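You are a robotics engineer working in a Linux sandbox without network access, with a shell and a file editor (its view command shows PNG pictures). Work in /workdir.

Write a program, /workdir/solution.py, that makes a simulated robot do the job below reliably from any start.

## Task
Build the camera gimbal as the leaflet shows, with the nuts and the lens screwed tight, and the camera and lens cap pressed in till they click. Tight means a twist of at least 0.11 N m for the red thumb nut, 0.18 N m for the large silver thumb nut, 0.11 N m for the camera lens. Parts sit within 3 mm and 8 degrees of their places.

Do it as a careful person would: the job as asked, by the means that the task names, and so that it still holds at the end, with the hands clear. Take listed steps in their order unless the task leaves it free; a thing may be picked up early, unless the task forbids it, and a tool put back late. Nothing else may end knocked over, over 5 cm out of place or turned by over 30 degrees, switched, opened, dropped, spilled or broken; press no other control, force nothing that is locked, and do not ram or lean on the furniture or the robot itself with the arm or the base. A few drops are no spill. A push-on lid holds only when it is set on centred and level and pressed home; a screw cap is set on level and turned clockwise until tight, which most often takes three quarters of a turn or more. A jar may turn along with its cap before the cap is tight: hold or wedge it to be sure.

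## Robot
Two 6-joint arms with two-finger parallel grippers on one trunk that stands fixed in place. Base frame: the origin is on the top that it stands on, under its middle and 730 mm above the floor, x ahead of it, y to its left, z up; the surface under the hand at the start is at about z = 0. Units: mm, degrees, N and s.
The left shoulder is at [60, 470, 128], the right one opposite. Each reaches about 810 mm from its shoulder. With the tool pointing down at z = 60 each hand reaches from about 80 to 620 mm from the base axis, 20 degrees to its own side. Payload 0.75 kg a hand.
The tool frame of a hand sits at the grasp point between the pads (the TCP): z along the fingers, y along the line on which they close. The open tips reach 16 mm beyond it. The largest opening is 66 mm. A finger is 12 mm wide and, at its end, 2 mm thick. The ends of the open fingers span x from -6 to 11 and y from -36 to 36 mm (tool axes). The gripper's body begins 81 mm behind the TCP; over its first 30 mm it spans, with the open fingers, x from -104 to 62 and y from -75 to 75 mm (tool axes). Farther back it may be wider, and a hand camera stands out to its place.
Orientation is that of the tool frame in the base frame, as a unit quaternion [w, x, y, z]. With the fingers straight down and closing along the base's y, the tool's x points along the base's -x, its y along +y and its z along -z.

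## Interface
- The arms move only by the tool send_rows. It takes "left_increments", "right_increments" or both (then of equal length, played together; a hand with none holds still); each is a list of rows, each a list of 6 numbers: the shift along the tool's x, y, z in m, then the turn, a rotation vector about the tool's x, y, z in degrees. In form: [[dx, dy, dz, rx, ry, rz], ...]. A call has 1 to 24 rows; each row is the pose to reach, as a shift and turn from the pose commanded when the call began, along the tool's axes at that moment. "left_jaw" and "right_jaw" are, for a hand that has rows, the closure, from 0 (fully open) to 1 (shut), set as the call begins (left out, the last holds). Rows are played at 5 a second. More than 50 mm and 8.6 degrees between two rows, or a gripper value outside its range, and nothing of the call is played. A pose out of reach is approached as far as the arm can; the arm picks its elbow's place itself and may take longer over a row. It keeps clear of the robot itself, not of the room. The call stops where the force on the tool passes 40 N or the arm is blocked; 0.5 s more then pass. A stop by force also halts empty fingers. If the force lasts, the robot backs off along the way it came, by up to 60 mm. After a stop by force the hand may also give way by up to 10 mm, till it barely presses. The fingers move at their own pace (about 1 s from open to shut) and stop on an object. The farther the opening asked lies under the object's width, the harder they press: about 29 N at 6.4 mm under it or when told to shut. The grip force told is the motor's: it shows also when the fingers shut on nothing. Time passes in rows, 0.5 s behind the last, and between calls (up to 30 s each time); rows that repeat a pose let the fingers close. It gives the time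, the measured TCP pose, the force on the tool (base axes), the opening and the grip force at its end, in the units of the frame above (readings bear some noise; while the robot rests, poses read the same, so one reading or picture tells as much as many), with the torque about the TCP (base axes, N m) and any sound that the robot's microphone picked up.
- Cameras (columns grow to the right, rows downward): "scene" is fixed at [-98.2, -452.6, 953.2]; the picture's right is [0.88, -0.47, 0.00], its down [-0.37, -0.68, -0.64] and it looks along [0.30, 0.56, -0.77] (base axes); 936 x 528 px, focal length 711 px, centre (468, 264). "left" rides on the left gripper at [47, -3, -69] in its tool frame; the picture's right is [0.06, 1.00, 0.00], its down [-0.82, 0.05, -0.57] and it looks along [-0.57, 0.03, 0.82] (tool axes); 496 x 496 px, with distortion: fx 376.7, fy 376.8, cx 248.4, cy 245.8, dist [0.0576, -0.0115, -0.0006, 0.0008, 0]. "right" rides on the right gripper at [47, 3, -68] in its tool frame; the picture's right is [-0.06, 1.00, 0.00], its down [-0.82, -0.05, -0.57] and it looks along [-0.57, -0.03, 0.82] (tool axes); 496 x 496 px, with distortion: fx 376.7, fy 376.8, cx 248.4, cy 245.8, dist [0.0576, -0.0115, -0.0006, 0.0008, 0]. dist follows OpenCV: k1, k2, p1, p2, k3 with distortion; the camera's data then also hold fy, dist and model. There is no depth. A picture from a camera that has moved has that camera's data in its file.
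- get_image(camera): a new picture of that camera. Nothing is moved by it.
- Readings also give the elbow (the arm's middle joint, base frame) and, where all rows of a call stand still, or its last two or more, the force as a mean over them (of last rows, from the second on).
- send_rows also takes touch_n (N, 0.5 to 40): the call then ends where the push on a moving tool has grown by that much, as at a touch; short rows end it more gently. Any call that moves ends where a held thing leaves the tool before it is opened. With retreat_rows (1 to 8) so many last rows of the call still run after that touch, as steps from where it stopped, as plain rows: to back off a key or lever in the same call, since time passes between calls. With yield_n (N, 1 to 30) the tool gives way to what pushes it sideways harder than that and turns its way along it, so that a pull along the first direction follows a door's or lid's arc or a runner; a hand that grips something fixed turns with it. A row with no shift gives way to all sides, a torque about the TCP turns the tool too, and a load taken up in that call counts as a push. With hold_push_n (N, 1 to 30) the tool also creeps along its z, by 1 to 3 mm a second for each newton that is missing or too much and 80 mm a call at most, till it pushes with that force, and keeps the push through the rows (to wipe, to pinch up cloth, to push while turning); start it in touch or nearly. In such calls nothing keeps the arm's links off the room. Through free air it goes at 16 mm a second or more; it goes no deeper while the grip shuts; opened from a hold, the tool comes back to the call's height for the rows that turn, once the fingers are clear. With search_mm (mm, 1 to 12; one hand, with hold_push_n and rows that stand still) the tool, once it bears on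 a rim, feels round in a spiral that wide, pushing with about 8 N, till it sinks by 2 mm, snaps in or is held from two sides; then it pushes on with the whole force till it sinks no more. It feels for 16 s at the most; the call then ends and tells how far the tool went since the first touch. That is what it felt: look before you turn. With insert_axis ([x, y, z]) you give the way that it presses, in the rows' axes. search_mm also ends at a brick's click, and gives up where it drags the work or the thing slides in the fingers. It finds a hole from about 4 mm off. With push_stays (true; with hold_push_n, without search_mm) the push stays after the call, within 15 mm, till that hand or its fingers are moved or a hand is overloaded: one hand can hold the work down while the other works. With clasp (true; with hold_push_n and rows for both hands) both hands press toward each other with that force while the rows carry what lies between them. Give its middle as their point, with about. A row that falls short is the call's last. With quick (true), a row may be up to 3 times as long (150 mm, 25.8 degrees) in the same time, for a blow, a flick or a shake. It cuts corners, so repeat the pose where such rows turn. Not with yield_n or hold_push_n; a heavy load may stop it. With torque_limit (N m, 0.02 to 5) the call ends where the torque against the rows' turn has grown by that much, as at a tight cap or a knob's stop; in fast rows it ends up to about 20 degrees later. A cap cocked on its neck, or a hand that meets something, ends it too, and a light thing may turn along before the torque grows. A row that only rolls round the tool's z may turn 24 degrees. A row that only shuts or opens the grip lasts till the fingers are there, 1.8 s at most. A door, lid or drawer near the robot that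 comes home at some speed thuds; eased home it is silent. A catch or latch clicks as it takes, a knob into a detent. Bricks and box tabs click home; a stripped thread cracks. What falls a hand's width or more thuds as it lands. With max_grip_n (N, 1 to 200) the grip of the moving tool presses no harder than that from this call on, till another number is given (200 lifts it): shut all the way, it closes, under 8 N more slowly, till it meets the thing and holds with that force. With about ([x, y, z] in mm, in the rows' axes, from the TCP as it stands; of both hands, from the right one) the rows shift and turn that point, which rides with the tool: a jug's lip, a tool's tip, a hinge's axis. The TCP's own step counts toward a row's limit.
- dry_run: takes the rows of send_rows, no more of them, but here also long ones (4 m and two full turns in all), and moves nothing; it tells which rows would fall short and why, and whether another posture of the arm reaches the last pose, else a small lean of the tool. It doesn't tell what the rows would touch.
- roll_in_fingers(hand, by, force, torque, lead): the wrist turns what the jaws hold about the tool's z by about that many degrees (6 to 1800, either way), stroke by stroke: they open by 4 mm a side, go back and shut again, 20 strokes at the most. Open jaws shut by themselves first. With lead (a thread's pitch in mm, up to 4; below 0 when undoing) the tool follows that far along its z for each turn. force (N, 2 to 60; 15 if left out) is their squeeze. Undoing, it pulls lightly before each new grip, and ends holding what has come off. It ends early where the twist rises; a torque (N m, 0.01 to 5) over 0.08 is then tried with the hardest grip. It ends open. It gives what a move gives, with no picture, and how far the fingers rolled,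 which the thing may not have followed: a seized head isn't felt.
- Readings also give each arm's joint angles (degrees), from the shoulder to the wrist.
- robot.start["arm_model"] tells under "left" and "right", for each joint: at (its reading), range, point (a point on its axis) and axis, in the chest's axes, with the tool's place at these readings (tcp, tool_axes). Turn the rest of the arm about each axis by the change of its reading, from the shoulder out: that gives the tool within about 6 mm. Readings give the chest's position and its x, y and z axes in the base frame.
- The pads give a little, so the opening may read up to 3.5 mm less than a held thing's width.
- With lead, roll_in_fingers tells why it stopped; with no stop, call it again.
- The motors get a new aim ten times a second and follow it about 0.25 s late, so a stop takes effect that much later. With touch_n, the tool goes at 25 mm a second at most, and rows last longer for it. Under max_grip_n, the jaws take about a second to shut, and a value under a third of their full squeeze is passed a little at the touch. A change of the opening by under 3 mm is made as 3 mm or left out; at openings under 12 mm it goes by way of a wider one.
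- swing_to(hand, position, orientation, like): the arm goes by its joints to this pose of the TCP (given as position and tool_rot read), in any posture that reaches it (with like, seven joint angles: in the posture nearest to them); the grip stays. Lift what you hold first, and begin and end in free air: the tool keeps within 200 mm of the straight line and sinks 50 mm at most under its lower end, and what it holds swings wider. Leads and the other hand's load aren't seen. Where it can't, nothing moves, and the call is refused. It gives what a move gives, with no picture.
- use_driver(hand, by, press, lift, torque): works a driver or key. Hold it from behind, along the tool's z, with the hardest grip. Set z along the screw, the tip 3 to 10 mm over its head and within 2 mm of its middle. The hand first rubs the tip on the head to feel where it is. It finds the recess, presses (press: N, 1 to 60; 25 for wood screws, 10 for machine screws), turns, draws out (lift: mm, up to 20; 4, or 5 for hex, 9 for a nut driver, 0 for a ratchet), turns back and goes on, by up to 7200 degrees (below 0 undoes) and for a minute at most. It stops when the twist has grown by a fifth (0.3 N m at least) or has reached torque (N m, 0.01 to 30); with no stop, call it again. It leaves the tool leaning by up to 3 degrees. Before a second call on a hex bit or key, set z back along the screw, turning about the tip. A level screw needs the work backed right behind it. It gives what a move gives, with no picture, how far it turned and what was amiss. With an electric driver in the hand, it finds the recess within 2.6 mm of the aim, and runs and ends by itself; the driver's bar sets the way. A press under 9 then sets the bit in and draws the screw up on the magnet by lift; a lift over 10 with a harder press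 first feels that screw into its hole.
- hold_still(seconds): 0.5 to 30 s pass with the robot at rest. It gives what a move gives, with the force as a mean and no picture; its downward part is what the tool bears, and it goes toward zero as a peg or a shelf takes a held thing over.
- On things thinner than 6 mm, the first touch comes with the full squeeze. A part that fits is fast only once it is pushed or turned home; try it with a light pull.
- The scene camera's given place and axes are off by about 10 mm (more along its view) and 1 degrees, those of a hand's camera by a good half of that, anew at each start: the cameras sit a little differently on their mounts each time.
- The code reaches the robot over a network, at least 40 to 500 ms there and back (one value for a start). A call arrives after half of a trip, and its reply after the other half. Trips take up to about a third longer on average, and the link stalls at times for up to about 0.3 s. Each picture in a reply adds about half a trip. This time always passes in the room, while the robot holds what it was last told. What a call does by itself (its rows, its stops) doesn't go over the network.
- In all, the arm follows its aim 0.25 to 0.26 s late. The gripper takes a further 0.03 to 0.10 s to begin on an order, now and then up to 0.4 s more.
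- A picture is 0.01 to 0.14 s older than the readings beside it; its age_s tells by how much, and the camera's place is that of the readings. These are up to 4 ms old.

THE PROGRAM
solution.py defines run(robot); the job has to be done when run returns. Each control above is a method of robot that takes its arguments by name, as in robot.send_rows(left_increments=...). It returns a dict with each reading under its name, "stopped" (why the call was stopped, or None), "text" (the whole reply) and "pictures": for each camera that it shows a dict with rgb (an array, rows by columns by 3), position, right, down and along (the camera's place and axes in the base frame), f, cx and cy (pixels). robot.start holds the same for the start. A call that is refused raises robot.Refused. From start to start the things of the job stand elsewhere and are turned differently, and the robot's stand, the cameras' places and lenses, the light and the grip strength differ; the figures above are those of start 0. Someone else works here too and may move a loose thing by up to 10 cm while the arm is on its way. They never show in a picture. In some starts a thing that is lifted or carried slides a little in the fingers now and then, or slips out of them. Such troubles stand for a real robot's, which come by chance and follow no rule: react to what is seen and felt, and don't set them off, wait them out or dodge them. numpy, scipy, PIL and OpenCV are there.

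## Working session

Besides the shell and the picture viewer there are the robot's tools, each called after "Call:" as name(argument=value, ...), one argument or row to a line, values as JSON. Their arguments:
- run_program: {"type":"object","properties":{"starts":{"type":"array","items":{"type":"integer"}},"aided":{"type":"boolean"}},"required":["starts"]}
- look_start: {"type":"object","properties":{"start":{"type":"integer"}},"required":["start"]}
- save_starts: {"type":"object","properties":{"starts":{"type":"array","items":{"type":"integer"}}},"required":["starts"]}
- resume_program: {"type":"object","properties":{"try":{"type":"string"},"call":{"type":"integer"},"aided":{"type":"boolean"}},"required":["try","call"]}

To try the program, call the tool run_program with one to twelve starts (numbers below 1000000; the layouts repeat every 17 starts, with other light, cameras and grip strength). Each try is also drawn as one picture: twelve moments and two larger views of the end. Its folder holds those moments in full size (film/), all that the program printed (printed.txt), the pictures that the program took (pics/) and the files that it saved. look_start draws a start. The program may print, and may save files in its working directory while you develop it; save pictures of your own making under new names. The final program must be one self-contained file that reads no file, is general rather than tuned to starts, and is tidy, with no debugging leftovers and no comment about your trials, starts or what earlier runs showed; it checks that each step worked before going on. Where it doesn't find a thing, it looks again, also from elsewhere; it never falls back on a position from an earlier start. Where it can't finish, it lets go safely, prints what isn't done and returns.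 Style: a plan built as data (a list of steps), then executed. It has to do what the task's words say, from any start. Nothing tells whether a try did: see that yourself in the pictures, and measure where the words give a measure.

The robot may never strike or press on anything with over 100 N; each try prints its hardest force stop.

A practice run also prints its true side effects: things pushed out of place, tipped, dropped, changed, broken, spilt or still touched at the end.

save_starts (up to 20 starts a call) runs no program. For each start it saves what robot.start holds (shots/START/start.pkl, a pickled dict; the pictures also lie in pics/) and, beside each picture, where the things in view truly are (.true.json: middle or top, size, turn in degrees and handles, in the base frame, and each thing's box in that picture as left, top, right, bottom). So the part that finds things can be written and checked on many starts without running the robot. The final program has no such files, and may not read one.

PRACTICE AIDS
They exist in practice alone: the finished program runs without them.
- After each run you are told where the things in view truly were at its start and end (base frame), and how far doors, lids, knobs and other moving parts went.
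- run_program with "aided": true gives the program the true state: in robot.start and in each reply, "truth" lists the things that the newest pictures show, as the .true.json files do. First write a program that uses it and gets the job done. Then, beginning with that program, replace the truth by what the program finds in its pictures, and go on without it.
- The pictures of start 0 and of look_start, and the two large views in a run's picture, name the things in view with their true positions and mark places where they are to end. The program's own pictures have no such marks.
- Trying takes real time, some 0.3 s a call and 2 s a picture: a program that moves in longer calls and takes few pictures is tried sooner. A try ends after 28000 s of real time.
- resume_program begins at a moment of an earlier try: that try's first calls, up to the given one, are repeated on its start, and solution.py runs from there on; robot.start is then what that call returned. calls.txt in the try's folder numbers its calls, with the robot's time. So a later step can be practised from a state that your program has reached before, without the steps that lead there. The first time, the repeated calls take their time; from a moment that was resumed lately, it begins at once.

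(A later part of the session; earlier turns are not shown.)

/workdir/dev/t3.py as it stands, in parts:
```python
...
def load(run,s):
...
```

Call:
run_program(
  starts=[0,9],
)

```text
start 0: the program ran to its end; ended at 234 s after 229 calls; force stops 0; side effects: none; picture: runs/007_start0/film.png
truly, at the start (base frame, mm): gimbal mounting plate middle [267.0, 248.0, 24.0], turned 96.0 degrees; tall blue damper middle [299.0, 5.0, 8.0], turned 125.0 degrees; short white damper middle [357.0, 322.0, 6.0], turned 93.0 degrees; tall blue damper middle [224.0, -6.0, 8.0], turned -95.0 degrees; short white damper middle [136.0, 360.0, 6.0], turned -109.0 degrees; tall blue damper middle [351.0, -31.0, 8.0], turned 71.0 degrees; short white damper middle [375.0, 134.0, 6.0], turned 172.0 degrees; tall blue damper middle [431.0, 83.0, 8.0], turned 125.0 degrees; short white damper middle [343.0, 415.0, 6.0], turned 126.0 degrees; floating plate middle [462.0, 280.0, 20.0], turned -90.0 degrees; pan motor middle [479.0, 11.0, 10.0], turned -144.0 degrees; gimbal yoke middle [360.0, -121.0, 33.0], turned 138.0 degrees; red thumb nut middle [300.0, 379.0, 6.0], turned 64.0 degrees; red thumb nut middle [400.0, 28.0, 6.0], turned -59.0 degrees; red thumb nut middle [405.0, -35.0, 6.0], turned 101.0 degrees; red thumb nut middle [468.0, 411.0, 6.0], turned -3.0 degrees
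truly, at the end (base frame, mm): gimbal mounting plate middle [267.0, 248.0, 24.0], turned 96.0 degrees; tall blue damper middle [299.0, 5.0, 8.0], turned 125.0 degrees; short white damper middle [357.0, 322.0, 6.0], turned 93.0 degrees; tall blue damper middle [224.0, -6.0, 8.0], turned -95.0 degrees; short white damper middle [136.0, 360.0, 6.0], turned -109.0 degrees; tall blue damper middle [351.0, -31.0, 8.0], turned 71.0 degrees; short white damper middle [375.0, 134.0, 6.0], turned 172.0 degrees; tall blue damper middle [431.0, 83.0, 8.0], turned 125.0 degrees; short white damper middle [343.0, 415.0, 6.0], turned 126.0 degrees; floating plate middle [462.0, 280.0, 20.0], turned -90.0 degrees; pan motor middle [479.0, 11.0, 10.0], turned -144.0 degrees; gimbal yoke middle [360.0, -121.0, 33.0], turned 138.0 degrees; red thumb nut middle [300.0, 379.0, 6.0], turned 64.0 degrees; red thumb nut middle [400.0, 28.0, 6.0], turned -59.0 degrees; red thumb nut middle [405.0, -35.0, 6.0], turned 101.0 degrees; red thumb nut middle [468.0, 411.0, 6.0], turned -3.0 degrees

start 9: the program ran to its end; ended at 190 s after 229 calls; force stops 0; side effects: none; picture: runs/007_start9/film.png
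truly, at the start (base frame, mm): gimbal mounting plate middle [360.0, 180.0, 24.0], turned -90.0 degrees; tall blue damper middle [269.0, 201.0, 8.0], turned 144.0 degrees; short white damper middle [362.0, 72.0, 6.0], turned 68.0 degrees; tall blue damper middle [407.0, 288.0, 8.0], turned 145.0 degrees; short white damper middle [246.0, 162.0, 6.0], turned -78.0 degrees; tall blue damper middle [176.0, 534.0, 8.0], turned 41.0 degrees; short white damper middle [241.0, 329.0, 6.0], turned 92.0 degrees; tall blue damper middle [185.0, 258.0, 8.0], turned 167.0 degrees; short white damper middle [388.0, 355.0, 6.0], turned -12.0 degrees; floating plate middle [433.0, 540.0, 20.0], turned 51.0 degrees; pan motor middle [275.0, -2.0, 10.0], turned 8.0 degrees; gimbal yoke middle [202.0, 70.0, 33.0], turned -17.0 degrees; red thumb nut middle [288.0, 279.0, 6.0], turned 96.0 degrees; red thumb nut middle [246.0, 279.0, 6.0], turned 119.0 degrees; red thumb nut middle [434.0, 86.0, 6.0], turned -174.0 degrees; red thumb nut middle [193.0, 447.0, 6.0], turned -83.0 degrees
truly, at the end (base frame, mm): gimbal mounting plate middle [360.0, 180.0, 24.0], turned -90.0 degrees; tall blue damper middle [269.0, 201.0, 8.0], turned 144.0 degrees; short white damper middle [362.0, 72.0, 6.0], turned 68.0 degrees; tall blue damper middle [407.0, 288.0, 8.0], turned 145.0 degrees; short white damper middle [246.0, 162.0, 6.0], turned -78.0 degrees; tall blue damper middle [176.0, 534.0, 8.0], turned 41.0 degrees; short white damper middle [241.0, 329.0, 6.0], turned 92.0 degrees; tall blue damper middle [185.0, 258.0, 8.0], turned 167.0 degrees; short white damper middle [388.0, 355.0, 6.0], turned -12.0 degrees; floating plate middle [433.0, 540.0, 20.0], turned 51.0 degrees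; pan motor middle [275.0, -2.0, 10.0], turned 8.0 degrees; gimbal yoke middle [202.0, 70.0, 33.0], turned -17.0 degrees; red thumb nut middle [288.0, 279.0, 6.0], turned 96.0 degrees; red thumb nut middle [246.0, 279.0, 6.0], turned 119.0 degrees; red thumb nut middle [434.0, 86.0, 6.0], turned -174.0 degrees; red thumb nut middle [193.0, 447.0, 6.0], turned -83.0 degrees
```

```bash
cd /workdir; python3 -c "
import pickle,numpy as np,cv2
im=np.full((600,1800,3),255,np.uint8)
for si,s in enumerate((0,9)):
    log=pickle.load(open(f'runs/007_start{s}/log.pkl','rb'))
    for j in range(6):
        L=[l for l in log if l[0]==j]; c=np.array([l[1][j] for l in L]); q=np.array([l[2][j] for l in L]); m=c.mean()
        sc=90 if j==1 else 120
        cv2.line(im,(j*300,si*300+300),(j*300+300,si*300),(200,200,200))
        P=np.c_[j*300+150+(c-m)*sc,si*300+150-(q-m)*sc].astype(int)
        cv2.polylines(im,[P],False,(255,0,0))
        for k,p in enumerate(P): cv2.circle(im,tuple(p),2,(0,0,255) if k<len(P)/2 else (0,150,0),-1)
    print([l[3] for l in log if l[0]=='rest'],np.diff([l[5] for l in log])[5:10])
cv2.imwrite('view/a.png',im)
"
```

```text
[[280.8, 151.6, 96.0], [280.9, 151.5, 96.1], [281.0, 151.4, 96.1], [281.0, 151.4, 96.2]] [1.  1.  0.9 1.  1. ]
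[[280.9, 150.9, 96.4], [280.8, 151.0, 96.2], [280.7, 151.1, 96.2], [280.7, 151.2, 96.1]] [1.  0.8 0.8 0.8 0.8]
```

View /workdir/view/a.png

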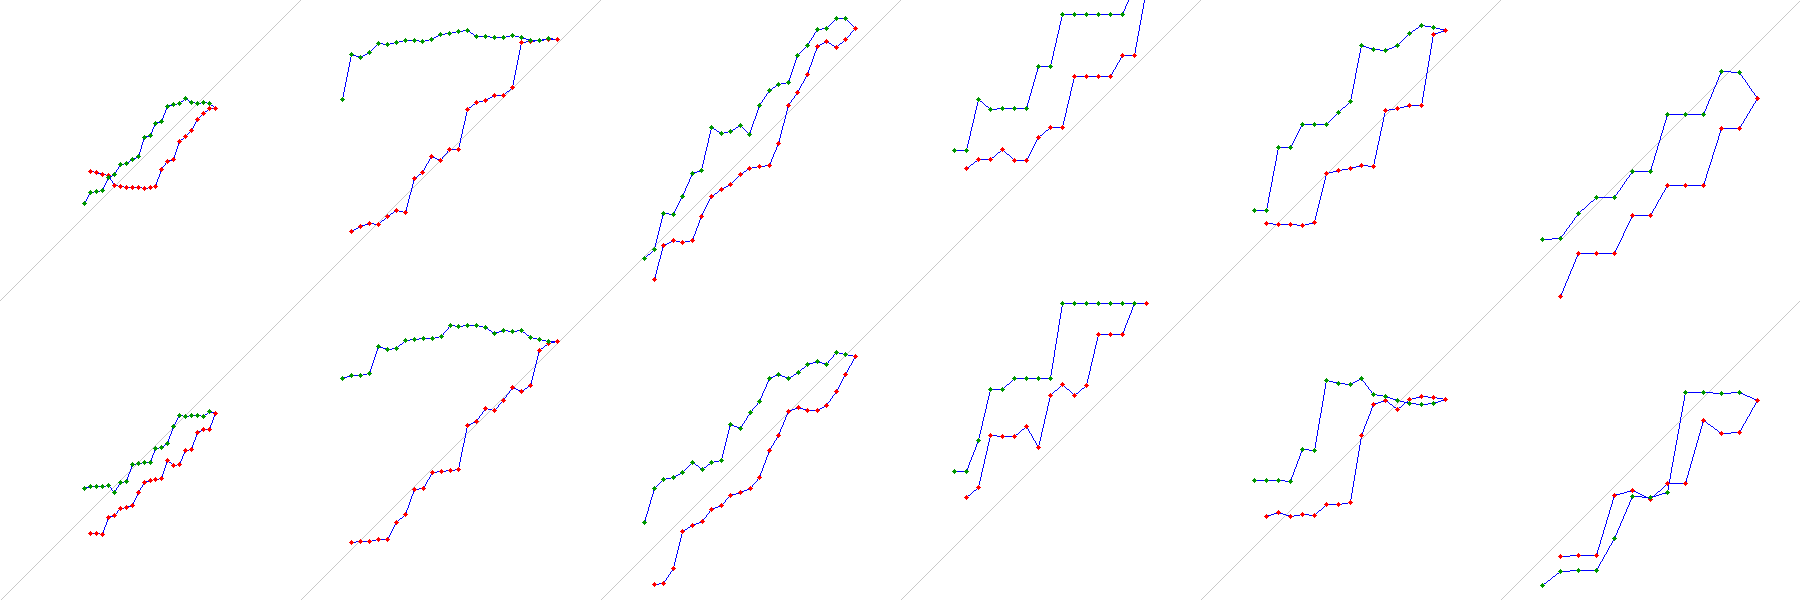

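```bash
cd /workdir && ls -la . src dev runs && cat src/00_head.py src/10_geom.py
```

```text
.:
total 48
drwxr-xr-x  9 agent agent 4096 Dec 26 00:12 .
drwxr-xr-x 22 root  root  4096 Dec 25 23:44 ..
drwxr-xr-x  2 agent agent 4096 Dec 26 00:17 dev
drwxr-xr-x  2 agent agent 4096 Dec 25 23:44 pics
drwxr-xr-x 11 agent agent 4096 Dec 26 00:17 runs
drwxr-xr-x 19 agent agent 4096 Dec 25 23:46 shots
-rw-r--r--  1 agent agent 4641 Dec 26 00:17 solution.py
drwxr-xr-x  2 agent agent 4096 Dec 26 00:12 src
drwxr-xr-x  3 agent agent 4096 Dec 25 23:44 start0
drwxr-xr-x  2 agent agent 4096 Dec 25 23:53 view

dev:
total 34340
drwxr-xr-x 2 agent agent     4096 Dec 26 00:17 .
drwxr-xr-x 9 agent agent     4096 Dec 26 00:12 ..
-rw-r--r-- 1 agent agent   107673 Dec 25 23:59 ba0.pkl
-rw-r--r-- 1 agent agent   101553 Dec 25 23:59 ba10.pkl
-rw-r--r-- 1 agent agent   104468 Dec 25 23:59 ba6.pkl
-rw-r--r-- 1 agent agent     1936 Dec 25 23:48 base.py
-rw-r--r-- 1 agent agent      701 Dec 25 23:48 e1.py
-rw-r--r-- 1 agent agent     1761 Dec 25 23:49 e2.py
-rw-r--r-- 1 agent agent     1397 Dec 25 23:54 e3.py
-rw-r--r-- 1 agent agent     1853 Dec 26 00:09 e4.py
-rw-r--r-- 1 agent agent     1018 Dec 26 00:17 e5.py
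-rw-r--r-- 1 agent agent     2141 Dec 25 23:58 lib0.py
-rw-r--r-- 1 agent agent      588 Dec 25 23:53 mont.py
-rw-r--r-- 1 agent agent      374 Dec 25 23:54 rec.py
-rw-r--r-- 1 agent agent      706 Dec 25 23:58 t1.py
-rw-r--r-- 1 agent agent     1141 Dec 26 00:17 t10.py
-rw-r--r-- 1 agent agent      857 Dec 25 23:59 t2.py
-rw-r--r-- 1 agent agent     2291 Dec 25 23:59 t3.py
-rw-r--r-- 1 agent agent     1360 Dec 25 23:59 t4.py
-rw-r--r-- 1 agent agent      261 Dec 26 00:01 t4g.py
-rw-r--r-- 1 agent agent     1479 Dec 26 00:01 t5.py
-rw-r--r-- 1 agent agent     3363 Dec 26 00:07 t6.py
-rw-r--r-- 1 agent agent     2574 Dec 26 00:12 t7.py
-rw-r--r-- 1 agent agent     4687 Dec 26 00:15 t8.py
-rw-r--r-- 1 agent agent     1054 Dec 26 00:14 t9.py
-rw-r--r-- 1 agent agent 34745415 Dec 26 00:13 views0.pkl
-rw-r--r-- 1 agent agent     3681 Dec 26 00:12 vis0.py

runs:
total 44
drwxr-xr-x 11 agent agent 4096 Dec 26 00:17 .
drwxr-xr-x  9 agent agent 4096 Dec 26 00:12 ..
drwxr-xr-x  3 agent agent 4096 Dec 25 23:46 002_start1
drwxr-xr-x  4 agent agent 4096 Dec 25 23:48 003_start0
drwxr-xr-x  4 agent agent 4096 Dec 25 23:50 004_start0
drwxr-xr-x  4 agent agent 4096 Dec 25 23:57 005_start0
drwxr-xr-x  4 agent agent 4096 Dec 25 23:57 005_start10
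drwxr-xr-x  4 agent agent 4096 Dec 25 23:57 005_start6
drwxr-xr-x  4 agent agent 4096 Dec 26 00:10 006_start0
drwxr-xr-x  4 agent agent 4096 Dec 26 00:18 007_start0
drwxr-xr-x  4 agent agent 4096 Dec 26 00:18 007_start9

src:
total 16
drwxr-xr-x 2 agent agent 4096 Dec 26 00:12 .
drwxr-xr-x 9 agent agent 4096 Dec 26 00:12 ..
-rw-r--r-- 1 agent agent  328 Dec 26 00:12 00_head.py
-rw-r--r-- 1 agent agent 3295 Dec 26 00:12 10_geom.py
"""Builds the camera gimbal of the leaflet."""

import itertools
import math
from collections import namedtuple

import cv2
import numpy as np
from scipy.ndimage import gaussian_filter1d, map_coordinates
from scipy.optimize import least_squares
from scipy.spatial import ConvexHull
from scipy.spatial.transform import Rotation

# ---------------------------------------------------------------- geometry
# Millimetres and degrees throughout; a pose is a 4x4 matrix.

def turn(vector):
    """Rotation matrix of a rotation vector."""
    return cv2.Rodrigues(np.radians(np.asarray(vector, float)))[0]


def turn_vector(rotation):
    return Rotation.from_matrix(rotation).as_rotvec(degrees=True)


def rot_y(angle):
    c, s = math.cos(math.radians(angle)), math.sin(math.radians(angle))
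    return np.array([[c, 0, s], [0, 1, 0], [-s, 0, c]])


def rot_z(angle):
    c, s = math.cos(math.radians(angle)), math.sin(math.radians(angle))
    return np.array([[c, -s, 0], [s, c, 0], [0, 0, 1]])


def pose(position=(0, 0, 0), rotation=np.eye(3)):
    result = np.eye(4)
    result[:3, :3], result[:3, 3] = rotation, position
    return result


def inverse(frame):
    return pose(-frame[:3, :3].T @ frame[:3, 3], frame[:3, :3].T)


def apply(frame, points):
    return np.asarray(points, float) @ frame[:3, :3].T + frame[:3, 3]


def nudge(step):
    """Pose of a shift followed by a rotation vector."""
    return pose(step[:3], turn(step[3:]))


def difference(a, b):
    """The step that leads from pose a to pose b, along a's axes."""
    between = inverse(a) @ b
    return np.r_[between[:3, 3], turn_vector(between[:3, :3])]


def raised(frame, height):
    return pose((0, 0, height)) @ frame


def yaw_of(frame):
    return math.degrees(math.atan2(frame[1, 0], frame[0, 0]))


def tilt_of(frame):
    return math.degrees(math.acos(min(1.0, abs(frame[2, 2]))))


def wrap(angle, period=360.0):
    return (angle + period / 2) % period - period / 2


def nearest_rotation(matrix):
    u, _, v = np.linalg.svd(matrix)
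    return u @ v


def tool_rotation(yaw, lean=0.0):
    """Fingers down, the hand camera looking toward yaw; lean swings the tips that way too."""
    return rot_z(yaw) @ rot_y(180 - lean)


# ---------------------------------------------------------------- kinematics

UPPER_ARM = np.array([60.0, 0.0, 300.0])
FOREARM = 300.0
HAND = 199.8


def forward(joints, shoulder):
    upper = rot_z(joints[0]) @ rot_y(joints[1])
    fore = upper @ rot_y(joints[2])
    tool = fore @ rot_z(joints[3]) @ rot_y(joints[4]) @ rot_z(joints[5])
    return pose(shoulder + upper @ UPPER_ARM + FOREARM * fore[:, 2] + HAND * tool[:, 2], tool)


def wrist_of(tool):
    return tool[:3, 3] - HAND * tool[:3, 2]


def joints_for(tool, shoulder):
    """Elbow-up joint angles of a tool pose; a stretched arm where it is out of reach."""
    wrist = wrist_of(tool) - shoulder
    span, upper = np.linalg.norm(wrist), np.linalg.norm(UPPER_ARM)
    crank = math.atan2(UPPER_ARM[0], UPPER_ARM[2])
    at_shoulder = math.acos(min(1.0, (upper**2 + span**2 - FOREARM**2) / (2 * upper * span)))
    at_elbow = math.acos(max(-1.0, (upper**2 + FOREARM**2 - span**2) / (2 * upper * FOREARM)))
    arm = np.degrees([math.atan2(wrist[1], wrist[0]),
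                      math.atan2(math.hypot(*wrist[:2]), wrist[2]) - at_shoulder - crank,
                      math.pi - at_elbow + crank])
    rest = (rot_z(arm[0]) @ rot_y(arm[1] + arm[2])).T @ tool[:3, :3]
    return np.r_[arm, np.degrees([math.atan2(rest[1, 2], rest[0, 2]), math.acos(min(1.0, rest[2, 2])),
                                  math.atan2(rest[2, 1], -rest[2, 0])])]
```

```bash
cd /workdir && cat dev/vis0.py dev/lib0.py dev/rec.py dev/base.py dev/mont.py
```

```text
class Solid:
    def __init__(self, points, creases=True):
        self.points = np.asarray(points, float)
        hull = ConvexHull(self.points)
        self.planes = np.unique(hull.equations.round(6), axis=0)
        ends, sides = [], []
        for face, (corners, neighbours) in enumerate(zip(hull.simplices, hull.neighbors)):
            for k, other in enumerate(neighbours):
                if other > face and hull.equations[face, :3] @ hull.equations[other, :3] < 0.9999:
                    ends.append(np.delete(corners, k)); sides.append(hull.equations[[face, other]])
        self.ends, self.sides = np.array(ends), np.array(sides)
        self.sharp = creases & ((self.sides[:, 0, :3] * self.sides[:, 1, :3]).sum(1) < 0.6)
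    def outline(self, eye, spacing):
        front = self.sides[..., :3] @ eye + self.sides[..., 3] > 0
        idx = np.flatnonzero((front[:, 0] != front[:, 1]) | (front[:, 0] & self.sharp))
        a, b = self.points[self.ends[idx, 0]], self.points[self.ends[idx, 1]]
        n = np.maximum(1, np.round(np.linalg.norm(b - a, axis=1) / spacing)).astype(int)
        e = np.repeat(idx, n); t = np.concatenate([(np.arange(k) + .5) / k for k in n])
        return e, t
    def at(self, e, t, points=None):
        P = self.points if points is None else points
        a, b = P[self.ends[e, 0]], P[self.ends[e, 1]]
        return a + t[:, None] * (b - a), (b - a) / np.linalg.norm(b - a, axis=1)[:, None]
    def hides(self, X, eye, margin=0.):
        d0 = X @ self.planes[:, :3].T + self.planes[:, 3] - margin
        d1 = self.planes[:, :3] @ eye + self.planes[:, 3] - margin
        with np.errstate(divide='ignore', invalid='ignore'):
            t = d0 / (d0 - d1)
        enter = np.where(d1 < d0, t, 0).max(1).clip(0); leave = np.where(d1 > d0, t, 1).min(1).clip(None, 1)
        return enter < leave
def box(x, y, z): return np.array(list(itertools.product(x, y, z)), float)
def lathe(profile, at=(0, 0), n=32):
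    a = np.arange(n) * 2 * np.pi / n
    return np.concatenate([np.c_[at[0] + r * np.cos(a), at[1] + r * np.sin(a), np.full(n, z)] for r, z in profile])
def fingers(w):
    h = w / 2
    P = np.array([[-33.4, 8.7, -70], [-1.8, 0, 16.1], [8.1, 0, 16.1], [8.1, 1.7, 16.1], [-1.8, 1.7, 16.1], [25, 40, -70], [25, 8.7, -70], [-33.4, 40, -70]])
    return [Solid((P + [0, h, 0]) * [1, s, 1]) for s in (1, -1)]
def features(rgb):
    f = np.log(cv2.GaussianBlur(rgb.astype(np.float32), (0, 0), 0.7) + 6)
    a = f[..., 0] - f[..., 1]; b = f[..., 2] - f[..., 1]; g = f[..., 1]
    m = (a < -0.15) & (b < -0.03) & (b > -0.5) & (g > 3.8)
    t = np.median(rgb[m], axis=0); t = t / np.linalg.norm(t)
    L = rgb @ t
    return np.dstack([rgb - L[..., None] * t, 0.2 * L]).astype(np.float32)
def edges(F, U, N, L):
    t = np.arange(-L - 2, L + 2.01, .5); T = np.c_[-N[:, 1], N[:, 0]]
    P = U[:, None, None] + t[None, :, None, None] * N[:, None, None] + np.array([-1.5, -.5, .5, 1.5])[None, None, :, None] * T[:, None, None]
    P = P.reshape(len(U), -1, 2).astype(np.float32)
    v = cv2.remap(F, P[..., 0], P[..., 1], cv2.INTER_LINEAR, borderMode=cv2.BORDER_REPLICATE).reshape(len(U), len(t), 4, -1).mean(2)
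    d = np.linalg.norm(gaussian_filter1d(v, 1.5, axis=1, order=1, mode='nearest'), axis=2) * 2
    peak = np.zeros_like(d, bool); peak[:, 1:-1] = (d[:, 1:-1] > d[:, :-2]) & (d[:, 1:-1] >= d[:, 2:])
    sc = np.where(peak & (abs(t) <= L), np.minimum(d, 6) * np.exp(-(t / L) ** 2) + 0.01 * d, 0)
    k = np.clip(sc.argmax(1), 1, len(t) - 2); i = np.arange(len(U)); a, b, c = d[i, k - 1], d[i, k], d[i, k + 1]
    return t[k] + .5 * np.clip(.5 * (a - c) / np.minimum(a - 2 * b + c, -1e-6), -1, 1), np.where(sc.max(1) > 0, b, 0)
import numpy as np, cv2, pickle, json
from scipy.spatial.transform import Rotation as Rot
from scipy.optimize import least_squares
np.set_printoptions(suppress=True,linewidth=200,precision=2)
def rz(d):
    c,s=np.cos(np.radians(d)),np.sin(np.radians(d)); return np.array([[c,-s,0],[s,c,0],[0,0,1.]])
def ry(d):
    c,s=np.cos(np.radians(d)),np.sin(np.radians(d)); return np.array([[c,0,s],[0,1.,0],[-s,0,c]])
def rx(d):
    c,s=np.cos(np.radians(d)),np.sin(np.radians(d)); return np.array([[1.,0,0],[0,c,-s],[0,s,c]])
def rv(v): return cv2.Rodrigues(np.radians(np.asarray(v,float)))[0]
def lg(R): return Rot.from_matrix(R).as_rotvec(degrees=True)
def qm(q): return Rot.from_quat([q[1],q[2],q[3],q[0]]).as_matrix()
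DOWN=np.diag([-1.,1,-1])
def fk(q,sh,full=False):
    R1=rz(q[0]); R2=R1@ry(q[1]); e=sh+R2@[60,0,300.]; R3=R2@ry(q[2]); w=e+R3[:,2]*300
    R4=R3@rz(q[3]); R=R4@ry(q[4])@rz(q[5]); p=w+R[:,2]*199.8
    if full: return p,R,[sh,sh,e,w,w,w],[R1[:,2],R1[:,1],R1[:,1],R3[:,2],R4[:,1],R[:,2]]
    return p,R
def ik(p,R,sh):
    w=p-R[:,2]*199.8-sh; q1=np.degrees(np.arctan2(w[1],w[0])); r=np.hypot(w[0],w[1]); d=np.linalg.norm(w); a=np.hypot(60,300)
    t=np.degrees(np.arctan2(r,w[2])); u=t-np.degrees(np.arccos(np.clip((a*a+d*d-300**2)/(2*a*d),-1,1)))
    b=180-np.degrees(np.arccos(np.clip((a*a+300**2-d*d)/(2*a*300),-1,1)))
    off=np.degrees(np.arctan2(60,300)); q2=u-off; q3=b+off
    M=(rz(q1)@ry(q2+q3)).T@R
    return np.array([q1,q2,q3,np.degrees(np.arctan2(M[1,2],M[0,2])),np.degrees(np.arccos(M[2,2])),np.degrees(np.arctan2(M[2,1],-M[2,0]))])
def readq(r,side):
    q=np.array(r[side+'_joint angles'])[[0,1,3,4,5,6]]
    return q*[-1,1,1,-1,1,-1] if side=='left' else q
def camR(pic):
    R=np.array([pic['right'],pic['down'],pic['along']]).T
    u,s,v=np.linalg.svd(R); return u@v
def proj(X,p,R,pic):
    c=(np.asarray(X,float)-p)@R; x=c[...,0]/c[...,2]; y=c[...,1]/c[...,2]
    if 'dist' in pic:
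        k1,k2,p1,p2,k3=pic['dist']; r2=x*x+y*y; g=1+r2*(k1+r2*(k2+r2*k3))
        x,y=x*g+2*p1*x*y+p2*(r2+2*x*x),y*g+p1*(r2+2*y*y)+2*p2*x*y
    return np.stack([pic['cx']+pic['f']*x,pic['cy']+pic.get('fy',pic['f'])*y],-1)
class Rec:
    def __init__(s, robot):
        s.r = robot; s.start = robot.start; s.Refused = robot.Refused; s.log = [('start', {}, robot.start)]
    def __getattr__(s, name):
        f = getattr(s.r, name)
        def g(**kw):
            out = f(**kw); s.log.append((name, kw, out)); return out
        return g
    def save(s): pickle.dump(s.log, open('log.pkl', 'wb'))
import numpy as np, cv2, pickle, time
from scipy.spatial.transform import Rotation as Rot

def quat_to_mat(q):
    return Rot.from_quat([q[1], q[2], q[3], q[0]]).as_matrix()

def rz(deg): return Rot.from_euler('z', deg, degrees=True).as_matrix()
def ry(deg): return Rot.from_euler('y', deg, degrees=True).as_matrix()
def rx(deg): return Rot.from_euler('x', deg, degrees=True).as_matrix()
DOWN = np.diag([-1., 1., -1.])

class Arm:
    def __init__(s, robot, side):
        s.robot, s.side = robot, side
        s.take(robot.start)
        s.cp, s.cR = s.p.copy(), s.R.copy()
        s.n = 0
    def take(s, r):
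        s.last = r
        s.p = np.array(r[s.side + '_position'], float)
        s.R = quat_to_mat(r[s.side + '_tool_rot'])
        s.w = r[s.side + '_width']
        s.F = np.array(r[s.side + '_force'], float)
        return r
    def rows(s, p, R, step=30., astep=7., hold=0):
        d = s.cR.T @ (np.array(p, float) - s.cp)
        rv = Rot.from_matrix(s.cR.T @ R).as_rotvec(degrees=True)
        n = int(max(1, np.ceil(np.linalg.norm(d) / step), np.ceil(np.linalg.norm(rv) / astep)))
        rows = [list(np.r_[d * k / n / 1000, rv * k / n]) for k in range(1, n + 1)]
        return rows + [rows[-1]] * hold
    def go(s, p, R=None, jaw=None, step=30., astep=7., hold=0, **kw):
        R = s.cR if R is None else R
        while True:
            rows = s.rows(p, R, step, astep, hold)
            more = len(rows) > 24
            rows = rows[:24]
            a = {s.side + '_increments': [[float(x) for x in r] for r in rows]}
            if jaw is not None: a[s.side + '_jaw'] = jaw
            r = s.take(s.robot.send_rows(**a, **kw))
            s.cp = s.cp + s.cR @ np.array(rows[-1][:3]) * 1000
            s.cR = s.cR @ Rot.from_rotvec(rows[-1][3:], degrees=True).as_matrix()
            if r['stopped'] or not more: return r
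    def look(s):
        return s.robot.get_image(camera=s.side)['pictures'][s.side]
import cv2, numpy as np
def montage(ims, cols, path, labels=None, scale=1.0):
    h=max(i.shape[0] for i in ims); w=max(i.shape[1] for i in ims)
    out=np.zeros((h*((len(ims)+cols-1)//cols), w*cols,3),np.uint8)
    for k,im in enumerate(ims):
        im=im.copy()
        if labels: cv2.putText(im,str(labels[k]),(4,18),0,0.55,(0,255,255),1,cv2.LINE_AA)
        out[(k//cols)*h:(k//cols)*h+im.shape[0],(k%cols)*w:(k%cols)*w+im.shape[1]]=im
    if scale!=1: out=cv2.resize(out,None,fx=scale,fy=scale,interpolation=cv2.INTER_AREA if scale<1 else cv2.INTER_CUBIC)
    cv2.imwrite(path,out)
```

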